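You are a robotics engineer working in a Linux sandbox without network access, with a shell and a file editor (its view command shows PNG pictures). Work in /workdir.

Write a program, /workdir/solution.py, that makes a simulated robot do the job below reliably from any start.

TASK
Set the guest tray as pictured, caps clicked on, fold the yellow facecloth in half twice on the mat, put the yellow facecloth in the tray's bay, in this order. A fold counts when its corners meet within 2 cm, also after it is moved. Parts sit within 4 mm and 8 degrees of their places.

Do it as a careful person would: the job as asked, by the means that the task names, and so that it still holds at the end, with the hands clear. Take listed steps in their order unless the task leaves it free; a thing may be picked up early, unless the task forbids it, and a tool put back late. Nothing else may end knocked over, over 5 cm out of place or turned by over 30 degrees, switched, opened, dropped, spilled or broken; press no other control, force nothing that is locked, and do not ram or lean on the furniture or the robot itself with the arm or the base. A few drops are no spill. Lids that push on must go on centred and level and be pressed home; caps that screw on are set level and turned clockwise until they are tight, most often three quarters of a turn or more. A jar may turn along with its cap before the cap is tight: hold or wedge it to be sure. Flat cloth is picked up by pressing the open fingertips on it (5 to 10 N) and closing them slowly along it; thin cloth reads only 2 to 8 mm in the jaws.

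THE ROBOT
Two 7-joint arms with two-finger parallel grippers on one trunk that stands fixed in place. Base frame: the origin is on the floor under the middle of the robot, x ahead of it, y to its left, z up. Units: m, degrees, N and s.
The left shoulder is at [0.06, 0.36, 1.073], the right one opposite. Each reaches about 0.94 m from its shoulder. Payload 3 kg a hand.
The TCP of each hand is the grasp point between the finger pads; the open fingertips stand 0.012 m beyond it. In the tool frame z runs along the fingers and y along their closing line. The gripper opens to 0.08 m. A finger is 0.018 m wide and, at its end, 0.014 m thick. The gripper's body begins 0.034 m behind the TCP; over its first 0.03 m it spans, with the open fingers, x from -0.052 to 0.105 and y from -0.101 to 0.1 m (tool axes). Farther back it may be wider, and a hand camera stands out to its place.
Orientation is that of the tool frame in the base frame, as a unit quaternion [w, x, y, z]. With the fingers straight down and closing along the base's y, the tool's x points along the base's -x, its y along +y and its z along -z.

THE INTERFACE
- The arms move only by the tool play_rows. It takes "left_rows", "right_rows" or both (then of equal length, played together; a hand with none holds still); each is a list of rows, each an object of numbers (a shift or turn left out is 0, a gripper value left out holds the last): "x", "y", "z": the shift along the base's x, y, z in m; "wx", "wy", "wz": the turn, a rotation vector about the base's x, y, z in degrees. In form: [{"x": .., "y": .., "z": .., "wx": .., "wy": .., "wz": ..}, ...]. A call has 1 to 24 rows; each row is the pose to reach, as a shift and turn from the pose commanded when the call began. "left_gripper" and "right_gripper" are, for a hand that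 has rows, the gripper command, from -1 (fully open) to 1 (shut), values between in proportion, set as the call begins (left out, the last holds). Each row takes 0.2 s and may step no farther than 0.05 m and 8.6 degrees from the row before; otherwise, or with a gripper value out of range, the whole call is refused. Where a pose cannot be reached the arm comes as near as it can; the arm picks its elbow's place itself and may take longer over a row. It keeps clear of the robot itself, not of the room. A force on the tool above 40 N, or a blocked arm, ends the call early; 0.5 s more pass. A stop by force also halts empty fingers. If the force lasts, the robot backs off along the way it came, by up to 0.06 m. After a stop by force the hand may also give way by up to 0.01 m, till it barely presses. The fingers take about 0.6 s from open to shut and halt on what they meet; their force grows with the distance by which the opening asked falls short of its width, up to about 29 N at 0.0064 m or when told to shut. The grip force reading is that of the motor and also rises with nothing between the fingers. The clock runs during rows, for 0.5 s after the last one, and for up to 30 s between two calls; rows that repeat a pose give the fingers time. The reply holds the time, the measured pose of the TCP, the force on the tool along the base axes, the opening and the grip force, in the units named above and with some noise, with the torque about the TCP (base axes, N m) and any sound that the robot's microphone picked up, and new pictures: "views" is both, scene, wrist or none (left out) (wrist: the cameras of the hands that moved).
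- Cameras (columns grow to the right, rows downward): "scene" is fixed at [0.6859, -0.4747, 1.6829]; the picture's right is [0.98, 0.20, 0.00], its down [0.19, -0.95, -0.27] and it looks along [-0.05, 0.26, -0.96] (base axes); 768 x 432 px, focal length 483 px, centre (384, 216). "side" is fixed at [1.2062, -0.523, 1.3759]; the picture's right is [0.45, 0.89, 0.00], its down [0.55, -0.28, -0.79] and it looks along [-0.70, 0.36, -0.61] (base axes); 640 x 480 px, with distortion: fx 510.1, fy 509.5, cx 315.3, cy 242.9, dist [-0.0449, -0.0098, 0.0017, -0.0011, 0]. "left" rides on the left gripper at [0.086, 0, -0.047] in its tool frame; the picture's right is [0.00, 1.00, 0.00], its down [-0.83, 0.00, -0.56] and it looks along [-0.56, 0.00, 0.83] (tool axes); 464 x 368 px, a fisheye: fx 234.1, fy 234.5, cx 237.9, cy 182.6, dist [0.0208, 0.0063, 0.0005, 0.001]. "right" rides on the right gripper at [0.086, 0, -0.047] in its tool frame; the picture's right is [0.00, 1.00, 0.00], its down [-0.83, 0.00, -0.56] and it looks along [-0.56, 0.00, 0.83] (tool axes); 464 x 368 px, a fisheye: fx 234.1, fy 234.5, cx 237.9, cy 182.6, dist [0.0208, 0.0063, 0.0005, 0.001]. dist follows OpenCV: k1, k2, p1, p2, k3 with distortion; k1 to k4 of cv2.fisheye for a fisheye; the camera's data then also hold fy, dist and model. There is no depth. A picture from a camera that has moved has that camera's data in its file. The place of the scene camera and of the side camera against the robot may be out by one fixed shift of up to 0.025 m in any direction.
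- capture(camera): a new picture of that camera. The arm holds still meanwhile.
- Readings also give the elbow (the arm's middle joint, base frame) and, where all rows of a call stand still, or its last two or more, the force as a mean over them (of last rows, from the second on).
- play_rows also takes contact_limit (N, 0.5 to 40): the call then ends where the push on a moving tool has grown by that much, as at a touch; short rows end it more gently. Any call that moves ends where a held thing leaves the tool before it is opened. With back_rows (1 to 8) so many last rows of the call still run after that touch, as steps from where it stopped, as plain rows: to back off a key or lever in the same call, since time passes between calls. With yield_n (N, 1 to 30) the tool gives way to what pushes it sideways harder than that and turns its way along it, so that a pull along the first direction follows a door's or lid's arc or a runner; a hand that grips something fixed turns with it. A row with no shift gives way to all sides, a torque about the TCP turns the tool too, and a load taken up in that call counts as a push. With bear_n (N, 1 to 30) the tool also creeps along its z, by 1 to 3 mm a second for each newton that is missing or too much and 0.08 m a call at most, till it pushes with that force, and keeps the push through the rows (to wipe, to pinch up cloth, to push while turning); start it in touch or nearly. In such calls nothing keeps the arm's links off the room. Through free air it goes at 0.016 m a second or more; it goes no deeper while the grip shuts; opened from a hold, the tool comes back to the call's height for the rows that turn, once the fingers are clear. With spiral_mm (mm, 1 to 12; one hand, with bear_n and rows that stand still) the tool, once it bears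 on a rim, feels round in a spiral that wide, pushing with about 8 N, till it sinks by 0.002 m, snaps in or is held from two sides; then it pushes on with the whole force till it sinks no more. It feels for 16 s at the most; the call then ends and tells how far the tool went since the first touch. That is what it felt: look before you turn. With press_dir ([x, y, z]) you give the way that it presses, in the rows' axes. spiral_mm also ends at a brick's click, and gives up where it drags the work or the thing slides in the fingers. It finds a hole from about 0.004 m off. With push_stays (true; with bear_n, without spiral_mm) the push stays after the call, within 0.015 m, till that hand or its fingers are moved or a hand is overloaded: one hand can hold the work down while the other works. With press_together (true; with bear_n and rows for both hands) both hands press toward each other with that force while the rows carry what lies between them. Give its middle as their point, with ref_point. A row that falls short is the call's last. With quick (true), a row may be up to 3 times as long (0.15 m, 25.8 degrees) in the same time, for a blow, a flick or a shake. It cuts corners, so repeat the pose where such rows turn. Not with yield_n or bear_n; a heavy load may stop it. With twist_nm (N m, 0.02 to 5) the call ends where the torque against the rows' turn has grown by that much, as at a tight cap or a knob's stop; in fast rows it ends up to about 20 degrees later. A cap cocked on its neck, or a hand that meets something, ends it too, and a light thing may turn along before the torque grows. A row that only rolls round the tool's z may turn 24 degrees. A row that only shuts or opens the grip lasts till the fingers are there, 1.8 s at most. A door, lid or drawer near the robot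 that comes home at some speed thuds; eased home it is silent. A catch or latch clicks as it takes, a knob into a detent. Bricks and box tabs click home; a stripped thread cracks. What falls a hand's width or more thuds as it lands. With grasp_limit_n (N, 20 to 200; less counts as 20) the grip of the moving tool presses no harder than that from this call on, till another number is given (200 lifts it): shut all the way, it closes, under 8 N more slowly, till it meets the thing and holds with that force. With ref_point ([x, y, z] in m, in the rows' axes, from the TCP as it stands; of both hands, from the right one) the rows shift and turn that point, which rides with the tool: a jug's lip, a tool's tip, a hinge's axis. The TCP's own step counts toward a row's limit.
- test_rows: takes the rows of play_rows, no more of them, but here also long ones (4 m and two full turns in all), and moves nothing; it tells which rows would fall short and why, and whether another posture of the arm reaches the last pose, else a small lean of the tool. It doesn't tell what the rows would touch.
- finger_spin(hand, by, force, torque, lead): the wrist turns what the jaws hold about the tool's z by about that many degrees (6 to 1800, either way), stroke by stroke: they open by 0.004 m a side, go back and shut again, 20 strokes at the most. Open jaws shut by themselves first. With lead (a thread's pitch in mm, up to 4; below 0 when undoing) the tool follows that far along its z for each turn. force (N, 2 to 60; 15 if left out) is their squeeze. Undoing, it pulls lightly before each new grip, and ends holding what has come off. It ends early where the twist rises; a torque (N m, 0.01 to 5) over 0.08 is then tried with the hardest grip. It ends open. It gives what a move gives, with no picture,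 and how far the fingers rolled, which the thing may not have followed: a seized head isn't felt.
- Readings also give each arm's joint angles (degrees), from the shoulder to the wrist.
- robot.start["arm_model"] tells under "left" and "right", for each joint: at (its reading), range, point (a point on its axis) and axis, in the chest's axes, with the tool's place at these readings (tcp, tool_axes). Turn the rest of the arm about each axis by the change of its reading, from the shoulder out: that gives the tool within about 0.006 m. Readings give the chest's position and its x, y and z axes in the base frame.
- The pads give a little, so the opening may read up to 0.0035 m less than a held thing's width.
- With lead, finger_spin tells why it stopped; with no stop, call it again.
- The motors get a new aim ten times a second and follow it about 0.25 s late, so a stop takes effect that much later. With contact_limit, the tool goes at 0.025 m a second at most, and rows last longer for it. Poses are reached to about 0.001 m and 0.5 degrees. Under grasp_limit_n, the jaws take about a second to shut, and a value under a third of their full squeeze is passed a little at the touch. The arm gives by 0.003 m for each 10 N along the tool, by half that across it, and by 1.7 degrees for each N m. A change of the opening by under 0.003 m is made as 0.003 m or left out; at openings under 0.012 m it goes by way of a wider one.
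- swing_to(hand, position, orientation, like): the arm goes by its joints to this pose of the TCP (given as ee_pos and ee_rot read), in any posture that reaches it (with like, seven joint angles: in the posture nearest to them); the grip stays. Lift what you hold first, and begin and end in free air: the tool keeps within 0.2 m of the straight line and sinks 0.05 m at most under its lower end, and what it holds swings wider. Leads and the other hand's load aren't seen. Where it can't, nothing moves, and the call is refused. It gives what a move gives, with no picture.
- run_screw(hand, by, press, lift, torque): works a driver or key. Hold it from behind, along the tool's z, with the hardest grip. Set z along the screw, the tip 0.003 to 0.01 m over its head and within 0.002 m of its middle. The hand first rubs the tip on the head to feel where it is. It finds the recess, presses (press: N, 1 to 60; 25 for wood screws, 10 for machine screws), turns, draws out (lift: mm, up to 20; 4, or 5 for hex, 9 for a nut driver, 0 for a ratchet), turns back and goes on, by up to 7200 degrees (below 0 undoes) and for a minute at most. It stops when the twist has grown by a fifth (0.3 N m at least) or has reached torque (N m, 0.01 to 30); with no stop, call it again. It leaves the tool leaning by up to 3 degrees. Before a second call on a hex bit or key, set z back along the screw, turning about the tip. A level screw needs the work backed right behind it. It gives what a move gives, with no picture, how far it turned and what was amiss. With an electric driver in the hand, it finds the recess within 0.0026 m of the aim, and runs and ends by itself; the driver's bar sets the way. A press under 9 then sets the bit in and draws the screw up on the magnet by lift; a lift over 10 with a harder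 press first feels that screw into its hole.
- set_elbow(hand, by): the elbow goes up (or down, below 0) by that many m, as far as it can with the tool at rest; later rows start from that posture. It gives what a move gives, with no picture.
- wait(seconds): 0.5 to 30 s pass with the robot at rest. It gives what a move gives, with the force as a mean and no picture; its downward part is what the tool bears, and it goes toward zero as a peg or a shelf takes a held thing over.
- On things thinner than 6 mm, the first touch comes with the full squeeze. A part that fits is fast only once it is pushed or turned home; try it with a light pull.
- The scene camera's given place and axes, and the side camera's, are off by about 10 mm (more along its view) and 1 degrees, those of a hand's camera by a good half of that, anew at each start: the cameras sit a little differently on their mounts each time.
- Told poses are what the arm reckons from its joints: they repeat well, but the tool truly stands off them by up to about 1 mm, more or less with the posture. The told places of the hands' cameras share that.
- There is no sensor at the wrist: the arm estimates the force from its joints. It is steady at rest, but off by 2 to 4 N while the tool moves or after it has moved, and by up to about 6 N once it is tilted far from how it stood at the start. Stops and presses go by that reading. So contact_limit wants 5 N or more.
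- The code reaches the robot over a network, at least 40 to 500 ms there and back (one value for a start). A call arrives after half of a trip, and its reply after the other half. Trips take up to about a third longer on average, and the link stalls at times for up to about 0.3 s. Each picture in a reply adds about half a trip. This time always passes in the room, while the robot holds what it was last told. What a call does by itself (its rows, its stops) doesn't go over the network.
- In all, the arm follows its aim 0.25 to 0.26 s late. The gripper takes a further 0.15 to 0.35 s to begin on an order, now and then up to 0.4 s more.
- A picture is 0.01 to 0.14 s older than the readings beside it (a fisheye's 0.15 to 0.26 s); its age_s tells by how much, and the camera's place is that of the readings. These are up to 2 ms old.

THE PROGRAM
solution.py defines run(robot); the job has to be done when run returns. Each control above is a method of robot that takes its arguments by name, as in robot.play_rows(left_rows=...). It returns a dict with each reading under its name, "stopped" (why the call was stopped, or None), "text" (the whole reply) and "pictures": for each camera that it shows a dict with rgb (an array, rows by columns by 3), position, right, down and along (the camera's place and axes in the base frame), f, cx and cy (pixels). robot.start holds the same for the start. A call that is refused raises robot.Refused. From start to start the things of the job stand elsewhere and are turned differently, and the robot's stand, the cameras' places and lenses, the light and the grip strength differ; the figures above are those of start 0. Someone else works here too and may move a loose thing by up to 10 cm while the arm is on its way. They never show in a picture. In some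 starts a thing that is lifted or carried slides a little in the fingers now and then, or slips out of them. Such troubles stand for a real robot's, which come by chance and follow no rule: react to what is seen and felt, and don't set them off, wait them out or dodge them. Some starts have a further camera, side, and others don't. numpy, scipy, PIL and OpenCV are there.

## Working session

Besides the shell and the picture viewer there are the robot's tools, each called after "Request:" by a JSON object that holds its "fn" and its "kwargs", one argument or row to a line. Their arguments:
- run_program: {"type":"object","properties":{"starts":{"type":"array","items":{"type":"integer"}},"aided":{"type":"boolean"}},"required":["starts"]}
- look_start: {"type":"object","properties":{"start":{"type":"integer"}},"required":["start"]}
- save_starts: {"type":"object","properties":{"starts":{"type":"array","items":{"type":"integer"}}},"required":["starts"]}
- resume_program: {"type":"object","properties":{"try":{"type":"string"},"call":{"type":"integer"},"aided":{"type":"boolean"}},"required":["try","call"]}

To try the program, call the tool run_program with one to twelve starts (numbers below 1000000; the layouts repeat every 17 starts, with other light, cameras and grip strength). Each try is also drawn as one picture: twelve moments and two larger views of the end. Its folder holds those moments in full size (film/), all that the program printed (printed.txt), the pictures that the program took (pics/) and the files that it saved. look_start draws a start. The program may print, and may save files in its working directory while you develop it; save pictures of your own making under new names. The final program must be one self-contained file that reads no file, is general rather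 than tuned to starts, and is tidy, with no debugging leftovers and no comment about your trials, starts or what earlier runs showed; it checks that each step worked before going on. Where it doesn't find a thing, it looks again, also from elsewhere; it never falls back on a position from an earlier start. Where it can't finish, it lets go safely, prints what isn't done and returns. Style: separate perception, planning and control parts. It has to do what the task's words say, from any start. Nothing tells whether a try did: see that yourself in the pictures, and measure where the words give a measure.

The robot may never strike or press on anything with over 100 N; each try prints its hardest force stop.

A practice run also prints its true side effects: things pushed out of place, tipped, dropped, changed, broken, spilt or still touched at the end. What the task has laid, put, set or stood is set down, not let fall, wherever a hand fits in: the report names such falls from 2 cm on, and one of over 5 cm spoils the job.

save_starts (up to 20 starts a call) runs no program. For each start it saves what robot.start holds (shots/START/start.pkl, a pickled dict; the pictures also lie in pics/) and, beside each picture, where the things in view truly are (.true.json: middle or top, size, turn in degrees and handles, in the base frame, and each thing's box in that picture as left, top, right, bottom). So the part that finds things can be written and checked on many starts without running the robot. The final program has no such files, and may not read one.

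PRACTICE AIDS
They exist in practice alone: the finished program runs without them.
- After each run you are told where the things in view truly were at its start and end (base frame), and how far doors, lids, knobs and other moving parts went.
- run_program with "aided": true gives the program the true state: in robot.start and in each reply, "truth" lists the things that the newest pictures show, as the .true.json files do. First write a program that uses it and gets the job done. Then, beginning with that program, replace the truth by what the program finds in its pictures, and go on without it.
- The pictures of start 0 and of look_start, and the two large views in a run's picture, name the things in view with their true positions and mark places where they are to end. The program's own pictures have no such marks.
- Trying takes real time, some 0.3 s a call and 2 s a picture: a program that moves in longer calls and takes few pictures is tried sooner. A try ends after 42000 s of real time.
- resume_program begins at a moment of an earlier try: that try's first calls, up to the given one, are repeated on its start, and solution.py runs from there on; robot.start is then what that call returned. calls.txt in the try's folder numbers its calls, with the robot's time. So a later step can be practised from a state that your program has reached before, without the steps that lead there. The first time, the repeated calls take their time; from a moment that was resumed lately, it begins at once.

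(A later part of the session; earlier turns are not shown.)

```bash
cd /workdir && cat src/h_tray.py src/g_worker.py src/j_run.py
```

```text
# ======================================================================================
# The job: setting the tray
# ======================================================================================

TRAY_ON_MAT = Frame.level(-0.068, 0.078, MAT_TOP, 0)
ENTRY = {BOTTLE: 0.018, CAP: 0.012, POT: 0.0105, LID: 0.007, DISH: 0.0055, REST: 0.015, SOAP: 0.004}
INSIDE = {BOTTLE: 0.014, CAP: 0.008, POT: 0.007, LID: 0.004, DISH: 0.003, REST: 0.0115, SOAP: 0.012}
HOME_PRESS = 28


class TraySetter:
    """Slides the tray onto the mat, where all its places are in reach, fills it and slides it back."""

    def __init__(self, worker):
        self.worker, self.rig, self.scene, self.planner = worker, worker.rig, worker.scene, worker.planner

    def set_tray(self):
        """Returns the parts that are not in their places at the end."""
        self.worker.find_all()
        home = self.scene.tray
        for attempt in range(2):
            self.fetch_tray()
            if attempt == 0:
                self.worker.true_up_camera()
            self.fill_tray()
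            self.slide_tray(home, 0.006)
            if self.missing() or self.is_undisturbed():
                break
        return self.missing()

    def missing(self):
        return [part for part in KIT if part not in self.scene.placed]

    def is_undisturbed(self):
        """Look at the placed parts once more."""
        view = self.worker.find_tray()
        for part in KIT:
            if part.shape in (DISH, SOAP):
                self.scene.see_placed(view, part, 0.001)
        return not self.missing()

    def fetch_tray(self):
        self.park_cloth()
        for _ in range(4):
            in_lane = [part for part, frame in self.scene.loose.items()
                       if frame.xy[1] + part.shape.radius > LANE_EDGE + 0.01 and not self.scene.over_tray(frame.xy)]
            moves = [move for part in in_lane for move in self.planner.aside(part, lambda xy: xy[1] > LANE_EDGE - 0.04)]
            if not moves:
                break
            self.make(moves[0])
        self.slide_tray(TRAY_ON_MAT, 0.012)

    def fill_tray(self):
        """Keep working at the first part on the sheet for which something can be done."""
        for looks in (1, 2):
            moves_left, looks_left = dict.fromkeys(KIT, 10), dict.fromkeys(KIT, looks)
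            while any(self.work_at(part, moves_left, looks_left) for part in self.due()):
                pass

    def due(self):
        """The missing parts that have none missing beneath them."""
        missing = self.missing()
        return [part for k, part in enumerate(missing) if all(other.place[:2] != part.place[:2] for other in missing[:k])]

    def work_at(self, part, moves_left, looks_left):
        """Make the moves that bring a part to its place, or look for it anew if there are none. Tells whether anything was done."""
        before = moves_left[part] + looks_left[part]
        while moves_left[part] and part in self.scene.loose and (moves := self.planner.toward_place(part)):
            moves_left[part] -= 1
            self.make(moves[0])
        if looks_left[part] and moves_left[part] + looks_left[part] == before:
            NOTE("M no move", part.name)
            looks_left[part] -= 1
            self.worker.find(part)
        return moves_left[part] + looks_left[part] < before

    def park_cloth(self):
        """Move the heap of cloth to the front of the mat, and turn over what still reaches into the tray's way."""
        for attempt in range(8):
            self.worker.find_cloth()
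            cloth = self.scene.cloth[:, :2]
            in_lane = cloth[cloth[:, 1] > LANE_EDGE]
            NOTE("cloth", len(cloth), len(in_lane), cloth.min(0), cloth.max(0))
            if len(in_lane) < 3:
                return
            if attempt == 0 or len(in_lane) > len(cloth) / 4:
                self.shift_cloth(*self.planner.parking(cloth), 0.06)
            else:
                tip = cloth[np.linalg.norm(cloth - in_lane[np.argmax(in_lane[:, 1])], axis=1) < 0.04].mean(0)
                goal = np.array([np.clip(cloth[:, 0].mean(), -0.08, 0.02), TABLE_FRONT + 0.07])
                self.shift_cloth(*(Frame.level(*xy, 0, heading(goal - tip) + 90) for xy in (tip, goal)), 0.11)
        raise Trouble("the cloth could not be cleared out of the tray's way")

    def shift_cloth(self, start, goal, arch):
        self.worker.go(pose(start.xy, 0.09, start.yaw), FULL_OPENING)
        self.worker.lower(pose(start.xy, 0.018, start.yaw), 14)
        self.rig.grip([HAND], 0.006)
        if not self.rig.holds_something(HAND):
            self.rig.grip([HAND])
        lifted, end = at_height(self.worker.pose, 0.06), pose(goal.xy, 0.06, self.worker.pose[3] + wrap(goal.yaw - start.yaw))
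        self.rig.move(HAND, lifted, at_height((lifted + end) / 2, arch), end, step=0.025)
        self.worker.lower(at_height(end, 0.024))
        self.rig.grip([HAND], 0.07)
        self.worker.rise(0.08)

    def slide_tray(self, goal, tolerance):
        """Draw the tray by its near wall, lifted over the mat's edge, while its far end slides."""
        for _ in range(5):
            error = goal.inverse() @ self.scene.tray
            NOTE("tray error", error.xy, error.yaw)
            if length(error.xy) < tolerance and abs(error.yaw) < 300 * tolerance:
                return
            start, end = (pose(frame([TRAY_ENDS[0], 0, 0]), frame.origin[2] + 0.0222, frame.yaw + 90) for frame in (self.scene.tray, goal))
            self.worker.go(raised(start, 0.05), 0.03)
            if self.worker.lower(start, 10) < 0.003:
                self.rig.grip([HAND])
                if self.rig.width(HAND) > 0.002:
                    lift = [0, 0, 0.014, 0, 0, 2.4]
                    self.rig.move(HAND, start + lift, step=0.008) or self.rig.move(HAND, end + lift, step=0.02, contact_limit=20)
                    self.rig.move(HAND, pose(self.worker.pose, end[2], self.worker.pose[3]), step=0.006, contact_limit=14)
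                    self.scene.expect_tray(self.worker.pose[:2] - TRAY_ENDS[0] * direction(goal.yaw), goal.yaw)
                self.rig.grip([HAND], 0.03)
            self.worker.rise(0.06)
            self.worker.find_tray()
        raise Trouble("the tray could not be slid")

    def make(self, move):
        """Carry out a move as far as it goes; the scene tells how it has ended."""
        NOTE("move", move.part.name, move.final, move.grasp.pose, move.grasp.opening, move.goal.xy)
        if self.take(move):
            self.insert(move) if move.final else self.set_aside(move)

    def take(self, move):
        """Have a close look at a part and grip it. Tells whether it is held."""
        part, grasp = move.part, move.grasp
        expected = self.scene.frames()[part]
        self.scene.forget(part)
        self.scene.loose[part] = expected
        self.worker.go(raised(grasp.on(expected), HOVER), grasp.opening)
        view = self.worker.look()
        self.scene.see_changes(view)
        if not self.scene.see_part(view, part):
            self.worker.find(part, expected.xy)
            return False
        CHECK("seen", part, self.scene.loose[part])
        change = expected.inverse() @ self.scene.loose[part]
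        if length(change.origin) > 0.008 or max(abs(change.yaw), change.tilt) > 6:
            return False
        target = grasp.on(self.scene.loose[part])
        if self.worker.lower(target, 10) < (0.003 if move.final else 0.005):
            self.rig.grip([HAND])
            if self.holds(grasp):
                off = self.rig.frame(HAND).local(target[:3]) * [1, 0, 1]
                self.worker.load = part, Frame(off, np.eye(3)) @ grasp.held()
                self.scene.forget(part)
                return True
            self.rig.grip([HAND], grasp.opening)
        self.planner.misses[part, grasp] += 1
        self.worker.rise(HOVER)
        self.worker.find(part, expected.xy)
        return False

    def holds(self, grasp):
        return max(grasp.width - 0.0045, 0.0008) < self.rig.width(HAND) < grasp.width + 0.003

    def hand_for(self, frame):
        """The pose of the hand that puts its load at that frame."""
        return (frame @ self.worker.load[1].inverse()).hand_pose(self.worker.pose[3])

    def carry(self, move, frame, height):
        """Bring the held part so high over a frame. Tells whether it is still in the hand."""
        self.worker.go(raised(self.hand_for(frame), height))
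        if self.holds(move.grasp):
            return True
        NOTE("dropped", move.part.name)
        self.let_go(move)
        self.worker.find(move.part, self.worker.pose[:2])
        return False

    def let_go(self, move):
        """Open a little and rise; a finger that opens wide tends to draw the soap along."""
        self.rig.grip([HAND], move.grasp.width + (0.003 if move.part.shape is SOAP else 0.007))
        self.worker.load = None
        self.worker.rise(0.045)

    def set_aside(self, move):
        if self.carry(move, move.goal, 0.022):
            self.worker.lower(raised(self.hand_for(move.goal), -0.002), 7)
            self.scene.loose[move.part] = move.goal
            self.let_go(move)
            if move.grasp.end_pitch is not None:
                self.worker.find(move.part, move.goal.xy)

    def insert(self, move):
        """Put a held part into its place and see that it sits there; if it will not go in, put it down to be gripped anew."""
        part, snaps = move.part, self.rig.snaps
        turn = self.scene.place_of(part).inverse() @ move.goal
        for attempt in range(3):
            place = self.scene.place_of(part) @ turn
            if not self.carry(move, place, ENTRY[part.shape] + 0.022):
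                return
            CHECK("held", part, self.rig.frame(HAND) @ self.worker.load[1])
            if (attempt or self.scene.tray_stays(self.worker.look())) and self.seat(move, place):
                self.let_go(move)
                return self.click_on(part, snaps) if part.shape is CAP else self.inspect(part)
            if self.holds(move.grasp) and attempt < 2:
                self.worker.find_tray()
        in_bay = Move(part, move.grasp, self.scene.tray @ Frame.level(0, 0, TRAY_FLOOR, turn.yaw), False)
        self.set_aside(self.planner.resting(part, move.grasp, place) or in_bay)

    def seat(self, move, place):
        """Lower a held part into its holder, feeling for the way in if it meets the rim. Tells whether it went in."""
        shape, target = move.part.shape, self.hand_for(place)
        gap = self.worker.lower(raised(target, -0.002), 7) - 0.002
        NOTE("gap", gap)
        if gap > INSIDE[shape] and self.holds(move.grasp):
            self.rig.stay([HAND], 3, bear_n=9, spiral_mm=4)
            gap = self.worker.pose[2] - target[2]
            NOTE("gap after spiral", gap)
        if gap <= INSIDE[shape] and shape in (CAP, LID):
            self.rig.stay([HAND], 8, bear_n=HOME_PRESS)
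            gap = self.worker.pose[2] - target[2]
            NOTE("gap after press", gap)
        return -0.012 < gap <= INSIDE[shape]

    def click_on(self, cap, snaps):
        """A cap is in place once a further click has been heard; if none has, press it with the shut fingertips."""
        place = self.scene.place_of(cap)
        if self.rig.snaps == snaps:
            top = place([0, 0, CAP.height + FINGERTIP])
            self.rig.grip([HAND])
            self.worker.lower(pose(top, top[2], self.worker.pose[3]), 7)
            self.rig.stay([HAND], 10, bear_n=30)
            NOTE("gap after push", self.worker.pose[2] - top[2])
            self.worker.rise(0.03)
        if self.rig.snaps > snaps:
            self.scene.placed[cap] = self.scene.tray.inverse() @ place
        self.worker.find_tray()

    def inspect(self, part):
        """Look whether a part sits in its place: from above, and if it does not show there, from two sides."""
        NOTE("inspect", part.name)
        self.scene.see_placed(self.worker.find_tray(), part)
        for turn in (WORKING_TURN, WORKING_TURN + 60):
            if part not in self.scene.frames():
                top = self.scene.place_of(part)([0, 0, part.shape.height + HOVER])
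                self.worker.go(pose(top, top[2], self.worker.arm.outward(top) + turn), FULL_OPENING)
                self.scene.see_placed(self.worker.look(), part)
        CHECK("placed", part, self.scene.frames().get(part, self.scene.place_of(part)))


# ======================================================================================
# Control: getting about the bench
# ======================================================================================

HAND = "right"
LEFT_REST = np.array([0.32, 0.4, 1.13])
SURVEYS = ((170, -0.1), (10, -0.06), (110, 0.02))


def find_mat(rig):
    """Set the rig's bench frame roughly, from the cameras that overlook the table."""
    cameras = ["scene"]
    for retreat in (0.0, 0.1, 0.1):
        if retreat:
            rig.move_both({side: [rig.pose(side) + [-retreat / 2, outward * retreat, retreat, 0, 0, 0]]
                           for side, outward in (("left", 1), ("right", -1))})
            cameras = list(rig.robot.start["pictures"])
        if bench := find_bench([rig.look(camera) for camera in cameras]):
            rig.bench = bench
            return
    raise Trouble("the mat and the tray were not found")


def left_rest(rig):
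    rest = rig.bench.local(LEFT_REST)
    return pose(rest, rest[2], heading(rest - rig.shoulder("left")))


def rest_left_arm(rig):
    now = rig.pose("left")
    rig.move("left", at_height(now, max(now[2], OVER_BOARD)), left_rest(rig))
    if rig.is_twisted("left"):
        rig.untwist("left")
        rig.move("left", left_rest(rig))
    rig.straighten("left")


def calibrate_hand_camera(rig):
    """Look at the mat from all sides, to learn its exact place and how the camera sits on the hand."""
    rig.move(HAND, at_height(rig.pose(HAND), max(rig.pose(HAND)[2], 0.24)))
    views = []
    for _ in range(3):
        arm, corner = Arm(rig.shoulder(HAND)), MAT_HALF * [1, -1]
        for hand_pose in [arm.looking_at((0, 0), 0.27, -60, -30),
                          *(pose(corner, 0.125, arm.outward(corner) + turn) for turn in (-40, 50, 140)),
                          arm.looking_at((0.06, 0), 0.25, 170, -25), arm.looking_at((0, 0), 0.28, 50, -25)]:
            height = max(hand_pose[2], rig.pose(HAND)[2])
            rig.move(HAND, at_height(rig.pose(HAND), height), at_height(hand_pose, height), hand_pose, opening=FULL_OPENING, hold=1)
            views.append(rig.look(HAND))
        rig.greys[HAND] = np.median([view.grey for view in views], axis=0)
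        for view in views:
            view.grey = rig.greys[HAND]
        rig.bench, rig.mounts[HAND], share = calibrate(views, rig.bench, (45, 30, 20, 12, 6, 3, 2, 2), rig.mounts.get(HAND))
        NOTE("calibrated", share)
        if share > 0.45:
            return
    raise Trouble("the mat's edge was not seen clearly enough to measure by")


class Worker:
    """The right arm at the bench: it travels over what stands there, and looks.

    Its load is the part that it holds, with that part's frame in the tool.
    """

    def __init__(self, rig):
        self.rig, self.scene = rig, Scene()
        self.arm = Arm(rig.shoulder(HAND))
        self.planner = Planner(self.scene, self.arm)
        self.load = None

    @property
    def pose(self):
        return self.rig.pose(HAND)

    def go(self, goal, opening=None):
        """Travel to a pose in free air, by way of a higher one if the way is blocked. Returns why it stopped, or None."""
        wound = self.arm.wound(goal)
        goal = goal if wound is None else wound
        stopped = None
        for _ in range(2):
            if self.load is None and (stopped or self.rig.is_twisted(HAND)):
                self.rig.untwist(HAND)
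            elif stopped:
                self.rise(0.05)
            route = self.planner.route(self.pose, goal, max(opening or 0, self.rig.width(HAND)), self.load)
            stopped = self.rig.move(HAND, *route, opening=None if self.load else opening, step=0.028 if self.load else 0.04, hold=1)
            if not stopped or "left the tool" in stopped:
                break
        return stopped

    def rise(self, by):
        return self.rig.move(HAND, self.arm.within_reach(raised(self.pose, by)), step=0.025, hold=1)

    def lower(self, target, limit=8):
        """Go straight down to a pose, or until something is touched. Returns the height left."""
        target = np.array([*target[:3], wrap(target[3], self.pose[3]), *target[4:]])
        if length((target - self.pose)[:2]) > 0.002 or np.abs(target - self.pose)[3:].max() > 1.5:
            self.rig.move(HAND, at_height(target, self.pose[2]), step=0.02)
        self.rig.move(HAND, target, step=0.02, contact_limit=limit)
        return self.pose[2] - target[2]

    def look(self):
        return self.rig.look(HAND)

    def look_down(self, xy, height, turn=170, pitch=-34):
        """A picture of a spot, with the hand turned by that much from the way the arm reaches."""
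        hand_pose = self.arm.looking_at(xy, height, turn, pitch)
        if self.scene.tray is None:
            self.rig.move(HAND, hand_pose, hold=1)
        else:
            self.go(hand_pose, FULL_OPENING)
        return self.look()

    def look_overhead(self, xy, height, yaw):
        self.go(self.arm.within_reach(overhead(xy, height, yaw)), FULL_OPENING)
        return self.look()

    def survey(self, turn, y):
        """Look over the whole bench for the tray and the upright parts. Returns the pictures."""
        views = [self.look_down((x, y), 0.27, turn, -34 if turn > 90 else -15) for x in (0.08, 0.2, 0.33, 0.46)]
        expected = self.scene.tray.xy if self.scene.tray else TRAY_BESIDE_MAT
        if any(self.scene.see_tray(view) for view in sorted(views, key=lambda view: abs(view.frame.xy[0] - expected[0] - 0.085))):
            self.scene.survey(views)
            views.append(self.find_tray())
        return views

    def find_all(self):
        """Survey the bench until the tray and all the parts are seen, from other sides if need be."""
        for turn, y in SURVEYS:
            self.survey(turn, y)
            if len(self.scene.loose) == len(KIT):
                break
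        if self.scene.tray is None:
            raise Trouble("the tray was not found")

    def find(self, part, near=None):
        """Look for a part that may lie anyhow: first round a spot, then all over the bench. Tells whether it was found."""
        self.scene.forget(part)
        if near is not None:
            self.scene.see_changes(view := self.look_down(near, 0.3))
            if self.pick_out(part, [view]):
                return True
        return any(self.pick_out(part, self.survey(turn, y)) for turn, y in SURVEYS)

    def pick_out(self, part, views):
        """Look from three sides at the spots where these pictures hint at a part. Tells whether it was found."""
        NOTE("seek", part.name)
        for xy in self.scene.suspects(views, part)[:2]:
            close = [self.look_down(xy, 0.2, turn, pitch) for turn, pitch in ((175, -8), (55, -4), (-65, -4))]
            if self.scene.see_tumbled(close, part, xy):
                CHECK("tumbled", part, self.scene.loose[part])
                return True
        return False

    def look_at_tray(self, turn, height=0.24):
        """A picture from straight above the tray's holders if the tray is found in it, else None."""
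        spot = self.scene.tray(TRAY_HOLDERS)[:2]
        view = self.look_overhead(spot, height, self.arm.outward(spot) + turn)
        return view if self.scene.see_tray(view) else None

    def find_tray(self):
        """Locate the tray from straight above, following it if it has been moved. Returns the picture."""
        for height in (0.24, 0.24, 0.36, 0.24):
            spot = self.scene.tray(TRAY_HOLDERS)[:2]
            is_far = self.arm.stretch(overhead(spot, height, self.arm.outward(spot) + WORKING_TURN)) > FULL_STRETCH
            view = self.look_at_tray(170 if is_far else WORKING_TURN, height)
            CHECK("tray", None, self.scene.tray)
            if view and length(self.scene.tray(TRAY_HOLDERS)[:2] - spot) < 0.03:
                return view
        raise Trouble("the tray was not found")

    def true_up_camera(self):
        """Look at a cap and at the tray from three sides each, to take the last error out of the camera's mount."""
        caps = [part for part in self.scene.loose if part.shape is CAP]
        on_cap, on_tray = [], []
        for cap in sorted(caps, key=lambda part: (part.colour == "cream", self.scene.loose[part].xy[0]))[:1]:
            for turn in (WORKING_TURN - 110, WORKING_TURN, WORKING_TURN + 110):
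                xy = self.scene.loose[cap].xy
                self.go(pose(xy, HOVER + 0.025, self.arm.outward(xy) + turn), FULL_OPENING)
                if self.scene.see_part(view := self.look(), cap):
                    on_cap.append((view.frame, self.scene.loose[cap]([0, 0, CAP.height / 2])))
        for turn in (WORKING_TURN + 110, WORKING_TURN - 90, WORKING_TURN):
            if view := self.look_at_tray(turn):
                on_tray.append((view.frame, self.scene.tray(TRAY_HOLDERS)))
        NOTE("sightings", *[1000 * (np.array([p for _, p in s]) - s[0][1])[1:, :2].ravel().round(4) for s in (on_cap, on_tray) if s])
        self.rig.mounts[HAND] = true_up(self.rig.mounts[HAND], [on_cap, on_tray])
        self.find_tray()

    def find_cloth(self):
        for xy, height, turn in (((0, -0.03), 0.34, 60), ((0.08, -0.03), 0.4, 0), ((0.25, -0.05), 0.36, 150)):
            if self.scene.see_cloth(self.look_down(xy, height, turn, -28)):
                return
        raise Trouble("the cloth was not found")


# ======================================================================================
# The whole job
# ======================================================================================

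def withdraw(rig):
    """Lower whatever a hand still holds until it touches, let go and take both hands clear."""
    for side in HANDED:
        if rig.holds_something(side):
            rig.move(side, at_height(rig.pose(side), 0.03), step=0.02, contact_limit=7)
            rig.grip([side], min(rig.width(side) + 0.02, FULL_OPENING))
        rig.move(side, Arm(rig.shoulder(side), side).within_reach(at_height(rig.pose(side), max(rig.pose(side)[2], 0.22))))


def run(robot):
    rig = Rig(robot)
    HOOK(rig)
    to_do = ["set the tray", "fold the facecloth and put it in the bay"]
    try:
        find_mat(rig)
        rest_left_arm(rig)
        calibrate_hand_camera(rig)
        worker = Worker(rig)
        to_do[:1] = [f"put the {part.name} in its place" for part in TraySetter(worker).set_tray()]
        STAGE("tray")
        Folder(worker).fold_and_stow()
        to_do.pop()
    except (Trouble, robot.Refused) as trouble:
        print(f"Stopped: {trouble}.")
    withdraw(rig)
    print(f"Not done: {'; '.join(to_do)}." if to_do else "The tray is set and the folded facecloth lies in its bay.")
```

```bash
cd /workdir && cat src/d_cloth.py && cat build.py && cat dev.py && cat lp.py
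```

```text
# ======================================================================================
# Perception: the cloth
# ======================================================================================

CLOTH_SIDE, CLOTH_THICKNESS = 0.25, 0.006
LAYER_STEP, STRIPE_TINT, CORNER_WEAR = 0.0095, 0.7, (0.0025, 0.001)
CLOTH_CHART = Chart((-0.3, -0.3), (0.42, 0.26), 0.001)


@dataclass
class Tip:
    """A point that stands out of the cloth's outline; its merit tells how like a true corner it is."""
    xy: np.ndarray
    inward: float
    merit: float
    index: int


@dataclass
class Corner:
    """Where the layers of a fold end, on one side of its open edge; the axes point out of that edge and out of that side.

    The ends are the corners that show in the outline. Those under are reckoned to lie there, the bottom one first.
    """
    axes: np.ndarray
    top: np.ndarray
    ends: np.ndarray
    under: np.ndarray

    @property
    def stacked(self):
        return np.vstack([self.under, self.top])

    @property
    def gap(self):
        """How far the corners lie apart."""
        points = np.vstack([self.stacked, self.ends])
        return np.linalg.norm(points[:, None] - points, axis=2).max()


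class ClothSight:
    """The cloth as seen from straight above."""

    def __init__(self, view, z=0.009):
        self.view, self.z = view, z
        yellow = cv2.dilate(cloth_mask(view).astype(np.uint8), disc(2))
        near = cv2.dilate(yellow, disc(8))
        on_mat = silhouette(view, resample(rectangle(*MAT_HALF - 0.006, MAT_TOP), 0.02))
        redness, yellowness = np.moveaxis(view.chroma - view.grey, 2, 0)
        not_green = ((redness > -0.05) & (view.light + yellowness > np.percentile(view.light, 70) - 0.6)) | (view.light > 5.4)
        body = cv2.morphologyEx(np.where(on_mat, near * not_green, yellow), cv2.MORPH_OPEN, disc(1)) > 0
        self.mask = cv2.erode((CLOTH_CHART.of(view, body, z) > 0.5).astype(np.uint8), disc(3)) > 0
        pale = cv2.morphologyEx((body & (view.likeness("yellow") < 0.45)).astype(np.uint8), cv2.MORPH_OPEN, disc(2))
        self.stripes = CLOTH_CHART.of(view, pale, z) > 0.5
        self.area = self.mask.sum() * CLOTH_CHART.cell ** 2
        contours = cv2.findContours(self.mask.astype(np.uint8), cv2.RETR_EXTERNAL, cv2.CHAIN_APPROX_NONE)[0]
        self.outline = np.zeros((0, 2))
        if contours:
            cells = ndimage.gaussian_filter1d(max(contours, key=len)[::-1, 0].astype(float), 1.5, axis=0, mode="wrap")
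            self.outline = resample(CLOTH_CHART.low + cells * CLOTH_CHART.cell, 0.003)

    def covers(self, xy):
        cells = np.moveaxis((np.asarray(xy) - CLOTH_CHART.low)[..., ::-1] / CLOTH_CHART.cell, -1, 0)
        return ndimage.map_coordinates(self.mask, cells, order=0)

    def _bend(self, span):
        """How sharply the outline turns at each point, taken over that span to either side."""
        step = round(span / length(self.outline[1] - self.outline[0]))
        before, after = self.outline - np.roll(self.outline, step, 0), np.roll(self.outline, -step, 0) - self.outline
        turn = np.arctan2(after[:, 1], after[:, 0]) - np.arctan2(before[:, 1], before[:, 0])
        return wrap(np.degrees(turn)), after - before

    @cached_property
    def tips(self):
        (sharp, _), (broad, inward) = self._bend(0.009), self._bend(0.03)
        strength = sharp + broad
        stripes = CLOTH_CHART.xy[self.stripes]
        tips = []
        for k in np.flatnonzero((strength == ndimage.maximum_filter1d(strength, 15, mode="wrap")) & (broad > 25)):
            reach = np.linalg.norm(stripes - self.outline[k], axis=1)
            striped = min(np.sum((reach > 0.02) & (reach < 0.055)) / 400, 1) - min(np.sum(reach < 0.015) / 60, 1)
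            merit = min(sharp[k], 85) / 85 + min(broad[k], 90) / 90 + 0.6 * striped - 1.5
            tips.append(Tip(self.outline[k], heading(inward[k]), merit, k))
        return tips

    def promise(self, tip, other):
        """How likely two tips are the ends of one edge of the cloth."""
        steps = abs(wrap(tip.index - other.index, 0, len(self.outline)))
        run = steps * np.linalg.norm(np.diff(self.outline, axis=0), axis=1).mean()
        too_far = np.clip((length(tip.xy - other.xy) - CLOTH_SIDE - 0.01) / 0.03, 0, 1)
        return tip.merit + other.merit - 1.3 * min(abs(run - CLOTH_SIDE) / 0.04, 1) - 3 * too_far

    def edges(self, way):
        """The corners of the edge that faces away from that heading and of the one that faces it, each left to right."""
        back_to_front = self.corners[np.argsort(self.corners @ direction(way))].reshape(2, 2, 2)
        return np.array([edge[np.argsort(edge @ direction(way - 90))] for edge in back_to_front])

    def is_whole(self):
        """Whether all of the outline lies within the picture."""
        return len(self.outline) and self.view.shows(np.column_stack([self.outline, np.full(len(self.outline), self.z)]), 8).all()

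    def is_folded(self, stack, way):
        """Whether the outline is the rectangle of that stack, with its open edge toward a heading."""
        box = np.prod(cv2.minAreaRect(self.outline.astype(np.float32))[1])
        width = np.ptp(self.outline @ direction(heading(np.diff(self.edges(way), axis=0).sum((0, 1))) + 90))
        return (0.93 < stack.layers * self.area / CLOTH_SIDE ** 2 < 1.3 and self.area > 0.83 * box
                and -0.007 < width - 2 * CLOTH_SIDE / stack.layers < 0.034)

    def is_flat(self):
        corners = self.corners
        sides, diagonals = (np.linalg.norm(corners - np.roll(corners, k, 0), axis=1) for k in (1, 2))
        return (self.area > 0.93 * CLOTH_SIDE ** 2 and np.abs(sides - CLOTH_SIDE).max() < 0.013
                and diagonals.min() > np.sqrt(2) * CLOTH_SIDE - 0.02)

    @cached_property
    def middle(self):
        """The spot that lies deepest within the outline."""
        depth = cv2.distanceTransform(self.mask.astype(np.uint8), cv2.DIST_L2, 3)
        return CLOTH_CHART.xy[np.unravel_index(np.argmax(depth), depth.shape)]

    @cached_property
    def corners(self):
        """The corners of the largest quadrilateral in the outline, anticlockwise."""
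        hull = cv2.convexHull(self.outline.astype(np.float32))[:, 0]
        box = cv2.boxPoints(cv2.minAreaRect(hull))
        middle = box.mean(0)
        return np.array([hull[np.argmax((hull - middle) @ (corner - middle))] for corner in box], float)

    def corner(self, way, meeting, behind, close):
        """The corner at that end of the open edge, which faces toward a heading.

        This sight is from over the open edge, the one behind from over the fold's back and the view from close by.
        What the top layer lacks of its size tells where the bottom one ends.
        """
        back, front = self.edges(way + meeting.turn)[1][::np.sign(meeting.turn)]
        axes = direction(heading(front - back) + np.array([0, meeting.turn]))
        rim = self.outline[np.linalg.norm(self.outline - front, axis=1) < 0.05]
        ends = rim[np.argmax(rim @ (direction(np.arange(25, 66, 10)) @ axes).T, axis=0)] + CORNER_WEAR @ axes
        top = (ends @ axes.T).max(0) @ axes
        for inset in (0.014, 0.003):
            for along, across in (axes, axes[::-1]):
                top = top + self._top_edge(close, top - inset * across, along, -across) * along
        reach = np.arange(0.06, 0.2, 0.001)
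        covered = np.mean(behind.covers(top - reach[:, None, None] * axes[0] - np.arange(0.01, 0.036, 0.001)[:, None] * axes[1]), axis=1)
        outline = (self.outline - top) @ axes.T
        size = np.array([reach[covered > 0.3].max(initial=0.0), -outline[outline[:, 0] > -0.04, 1].min(initial=0.0)])
        self.debug = size
        bottom = np.minimum(1.35 * (meeting.size - size), np.max((ends - top) @ axes.T, axis=0))
        return Corner(axes, top, ends, top + [bottom] @ axes)

    def _top_edge(self, view, spot, outward, inward):
        """How far outward from a spot the top layer ends: at the first step down in brightness, in a band that lies inward of it."""
        along, across = np.arange(-0.05, 0.05, 0.0005), np.arange(0.0, 0.03, 0.0005)
        band = spot + along[:, None, None] * outward + across[:, None] * inward
        last = along[self.covers(band[:, :30]).any(axis=1)].max(initial=along[0])
        pixels = view.project(with_height(band, self.z + CLOTH_THICKNESS))
        red, blue = (view.sample(np.log(view.rgb[..., channel] + 4.0), pixels, 0) for channel in (0, 2))
        pale = ndimage.gaussian_filter(red - blue, 2) - view.grey.sum() < STRIPE_TINT
        plain = ~ndimage.binary_dilation(pale & (along < last - 0.003)[:, None], iterations=4)
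        fall = -ndimage.gaussian_filter1d(red, 1.5, axis=0, order=1)
        slants = np.linspace(-0.45, 0.45, 19)
        by_slant = np.array([self._steps(fall, plain, slant) for slant in slants])
        steps = by_slant.max(0) * (along < last + 0.002)
        peaks = np.flatnonzero((steps > LAYER_STEP) & (steps == ndimage.maximum_filter1d(steps, 11)))
        return min([last, *(along[k] - slants[np.argmax(by_slant[:, k])] * across.mean() for k in peaks[:1])])

    @staticmethod
    def _steps(fall, plain, slant):
        """How sharply the plain cloth in a band darkens at each point of its length, across lines with that slant."""
        rows, columns = np.indices(fall.shape)
        total, share = (ndimage.map_coordinates(1.0 * image, [rows + slant * (columns - columns.mean()), columns], order=1).mean(1)
                        for image in (fall.clip(-0.025, 0.025) * plain, plain))
        profile = total / np.sqrt(share + 0.05)
        return profile - ndimage.median_filter(profile, 21).clip(0)
import sys,glob,re
# build.py [exp file | dev]  -> solution.py ; no argument: the final file without hooks. lib.py is always written
src=''.join(open(f).read() for f in sorted(glob.glob('/workdir/src/*.py')))
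open('/workdir/lib.py','w').write(src)
if len(sys.argv)>1: src+="\n\nimport sys; sys.path.insert(0,'/workdir')\nfrom dev import *\nG['Trouble']=Trouble\n"+(open(sys.argv[1]).read() if sys.argv[1]!='dev' else '')
else:
    src=''.join(l for l in src.splitlines(True) if not re.match(r'\s*(NOTE|CHECK|MISS|CLOTH|HOOK|STAGE)\(|\s*self\.debug',l))
    assert not re.search(r'\b(NOTE|CHECK|MISS|CLOTH|HOOK|STAGE)\(',src)
compile(src,'solution.py','exec')
open('/workdir/solution.py','w').write(src)
"development hooks: logging wrapper round the robot"
import pickle,numpy as np,time,os
def log(*a):
    with open('log.txt','a') as f: print(*a,file=f)
class Rec:
    def __init__(s,robot):
        s._r=robot; s.start=robot.start; s.Refused=robot.Refused; s.n=0; s.truth={}; s.caps=[]; s.pics=[]; s.tag=''; s.last=robot.start; s._note(robot.start)
    def _note(s,r):
        t=r.get('truth')
        if t:
            caps=[x for x in t if x['name']=='bottle cap']
            if caps: s.caps=caps
            for x in t: s.truth[x['name']]=x
    def __getattr__(s,name):
        f=getattr(s._r,name)
        def call(**k):
            try: r=f(**k)
            except s.Refused as e: log(' REFUSED',name,e); raise
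            s.n+=1; s._note(r)
            opt={a:b for a,b in k.items() if not a.endswith('_rows')}
            if name=='test_rows': log(' #%d test'%s.n,r['text'][:150].replace('\n',' '))
            elif name=='capture':
                log(' #%d capture'%s.n,k['camera'],s.tag)
                s.pics.append(s.n); os.makedirs('d',exist_ok=True)
                pickle.dump(dict(picture=r['pictures'][k['camera']],camera=k['camera'],truth=r.get('truth'),tag=s.tag,bench=G.get('rig') and (G['rig'].bench.origin,G['rig'].bench.axes),mounts=G.get('rig') and {a:(m.origin,m.axes) for a,m in G['rig'].mounts.items()},greys=G.get('rig') and dict(G['rig'].greys),reading={a:b for a,b in s.last.items() if a not in('pictures','text','truth')}),open('d/%03d.pkl'%s.n,'wb'))
            else:
                s.last=r
                sides=[h for h in('left','right') if h+'_rows' in k or k.get('hand')==h] or ['right']
                extra=[l for l in r['text'].split('\n') if not l.startswith(('left_','right_','clock','chest','right joints','left joints'))]
                log(' #%d %s t=%.1f'%(s.n,name if name!='play_rows' else 'n=%d'%len(k[sides[0]+'_rows']),r['clock']),{a:(round(b,3) if isinstance(b,float) else b) for a,b in opt.items()} or '',*['%s %s F%s w%.1f g%.0f'%(h[0],r[h+'_ee_pos'],r[h+'_force'],1000*r[h+'_gripper_width'],r[h+'_finger_force']) for h in sides],'STOP '+str(r['stopped']) if r['stopped'] else '',' | '.join(extra)[:300])
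                if G.get('trace') and 'yellow facecloth' in s.truth:
                    C=G['rig'].bench.local(s.truth['yellow facecloth']['own_corners'])[G['trace']]*1000; log('    = corners',C[0].round().astype(int).tolist(),(C[1:]-C[0]).round().astype(int).tolist())
            return r
        return call

G={}
def HOOK(rig): rig.robot=G['R']=Rec(rig.robot); G['rig']=rig
def STAGE(name):
    log('> STAGE',name)
    if G.get('stop')==name: raise G['Trouble']('dev stop')
def fmt(a):
    if isinstance(a,np.ndarray): return np.array2string(a,precision=4,suppress_small=True,max_line_width=300)
    if isinstance(a,(float,np.floating)): return '%.4f'%a
    return str(a)
def NOTE(*a):
    log('>',*map(fmt,a))
    if 'R' in G: G['R'].tag=' '.join(map(fmt,a[:2]))
TN={'teal bottle':'shampoo bottle','pink bottle':'lotion bottle','cream bottle':'shower gel bottle','orange bottle':'bath oil bottle','soap':'guest soap'}
def CHECK(what,part,frame):
    R=G['R']; b=G['rig'].bench
    if not R.truth: log('>',what,part.name if part else '',fmt(frame.origin)); return
    if part is None:
        t=R.truth["tray's bay"]; e=frame([0,0,.008])-b.local(t['top'])
    elif what=='place':
        log('> CHECK place',part.name,'at',np.round(frame.origin*1000,1)); return
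    else:
        c=frame([0,0,part.shape.height/2])
        t=min(R.caps,key=lambda x:np.linalg.norm(b.local(x['centre'])-c)) if part.name.endswith('cap') else R.truth[TN.get(part.name,part.name)]
        e=c-b.local(t['centre'])
    log('> CHECK',what,part.name if part else '','err mm',np.round(e*1000,1),'yaw %.1f'%((frame.yaw+b.yaw-t['yaw']+90)%180-90),'tilt est %.1f true'%np.degrees(np.arccos(min(1,frame.axes[2,2]))),t.get('tilt'))

def MISS(side,d,r): log('    miss',side[0],np.round(d*1000,1),np.round(r,1))
def CLOTH(what,sight=None,folder=None,stack=None,way=None):
    import json
    R=G['R']; b=G['rig'].bench; t=R.truth.get('yellow facecloth')
    if what in('stack','before'):
        mm=lambda a:np.round(np.array(a)*1000,1).tolist()
        d=dict(k='B' if not stack else 'F1' if stack.layers==2 else 'F2' if stack.ground<.005 else 'F3',n=R.n,C=t and mm(b.local(t['own_corners'])))
        if stack: d.update(ok=bool(sight),way=way,pics=R.pics[-2-len(stack.meetings)*bool(sight):],cs=[dict(axes=c.axes.round(3).tolist(),top=mm(c.top),ends=mm(c.ends),under=mm(c.under),gap=mm(c.gap)) for c in folder.corners] if sight else [])
        log('> P',json.dumps(d)); return
    s='> CLOTH '+what+(' area %.2f'%(sight.area/.0625) if sight else '')
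    if t: s+=' true %s open %s'%(np.round(b.local(t['own_corners'])*1000).astype(int).tolist(),t['lies_open'])
    log(s)
"lp.py RUN [starts]: table of closed-loop cloth rounds"
import sys,glob,json,numpy as np
I=lambda a:','.join('%d'%round(x) for x in np.ravel(a))
def rounds(n):
    out=[]
    for r in sorted(glob.glob(f'/workdir/runs/{n:03d}_start*')):
        for l in open(r+'/log.txt'):
            if l.startswith('> round'): out.append(dict(run=r.split('/')[-1],ev=[],end='',order=None,looks=0,notes=[]))
            elif l.startswith('> look '): out[-1]['looks']+=1
            elif l.startswith(('> ACCEPT','> REJECT')): out[-1]['end']=l[2]
            elif l.startswith(('> no ','> flat but','> M CRASH')) and out and out[-1]['run'] in r: out[-1]['notes'].append(l[2:].strip())
            elif l.startswith('> in bay'): out[-1]['bay']=np.array(l[8:].replace('[',' ').replace(']',' ').split(),float)[[0,3,1,4]]*1000
            elif l.startswith('> slide'): out[-1]['ev'][-1].setdefault('slides',[]).append(np.array(l[9:l.index(']')].split(),float)*1000)
            elif l.startswith('> P '):
                d=json.loads(l[4:]); R=out[-1]
                if d['C']:
                    C=np.array(d['C'])
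                    if R['order'] is None: R['order']=[int(np.argmax((C-C.mean(0))[:,:2]@q)) for q in((-1,-1),(1,-1),(1,1),(-1,1))]
                    d['C']=C[R['order']]
                R['ev'].append(d)
    return out
def uv(d):
    D=d['C'][1:,:2]-d['C'][0,:2]; w=np.radians(d['way']); return D@[np.cos(w),np.sin(w)],D@[-np.sin(w),np.cos(w)]
def f1(d): C=d['C']; return np.r_[C[0,:2]-C[1,:2],C[3,:2]-C[2,:2]]
def mx(d):
    if d['k']=='F1': return np.linalg.norm(f1(d).reshape(2,2),axis=1).max()
    C=d['C'][:,:2]; return np.linalg.norm(C[:,None]-C,axis=2).max()
if __name__=='__main__':
    long='v' in sys.argv
    for R in rounds(int(sys.argv[1])):
        if [a for a in sys.argv[2:] if a.isdigit()] and R['run'][9:] not in sys.argv[2:]: continue
        s=R['run'][9:]+' L%d'%R['looks']; k=''
        for d in R['ev']:
            if d['k']=='B': continue
            if d['k']!=k: k=d['k']; s+=' |'+k[1]
            if d['C'] is None: s+=' '+I([max(c['gap'] for c in d['cs'])] if d['ok'] else [])
            else: s+=' '+((I(f1(d)) if k=='F1' else '%s/%s'%tuple(map(I,uv(d))))+'=')*long+'%d'%round(mx(d))+('(%d)'%round(max(c['gap'] for c in d['cs'])) if 'e' in sys.argv and d['ok'] else '')
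            s+='X'*(not d['ok'])
        print(s,R['end'],I(R.get('bay',[])),*R['notes'][:2])
```

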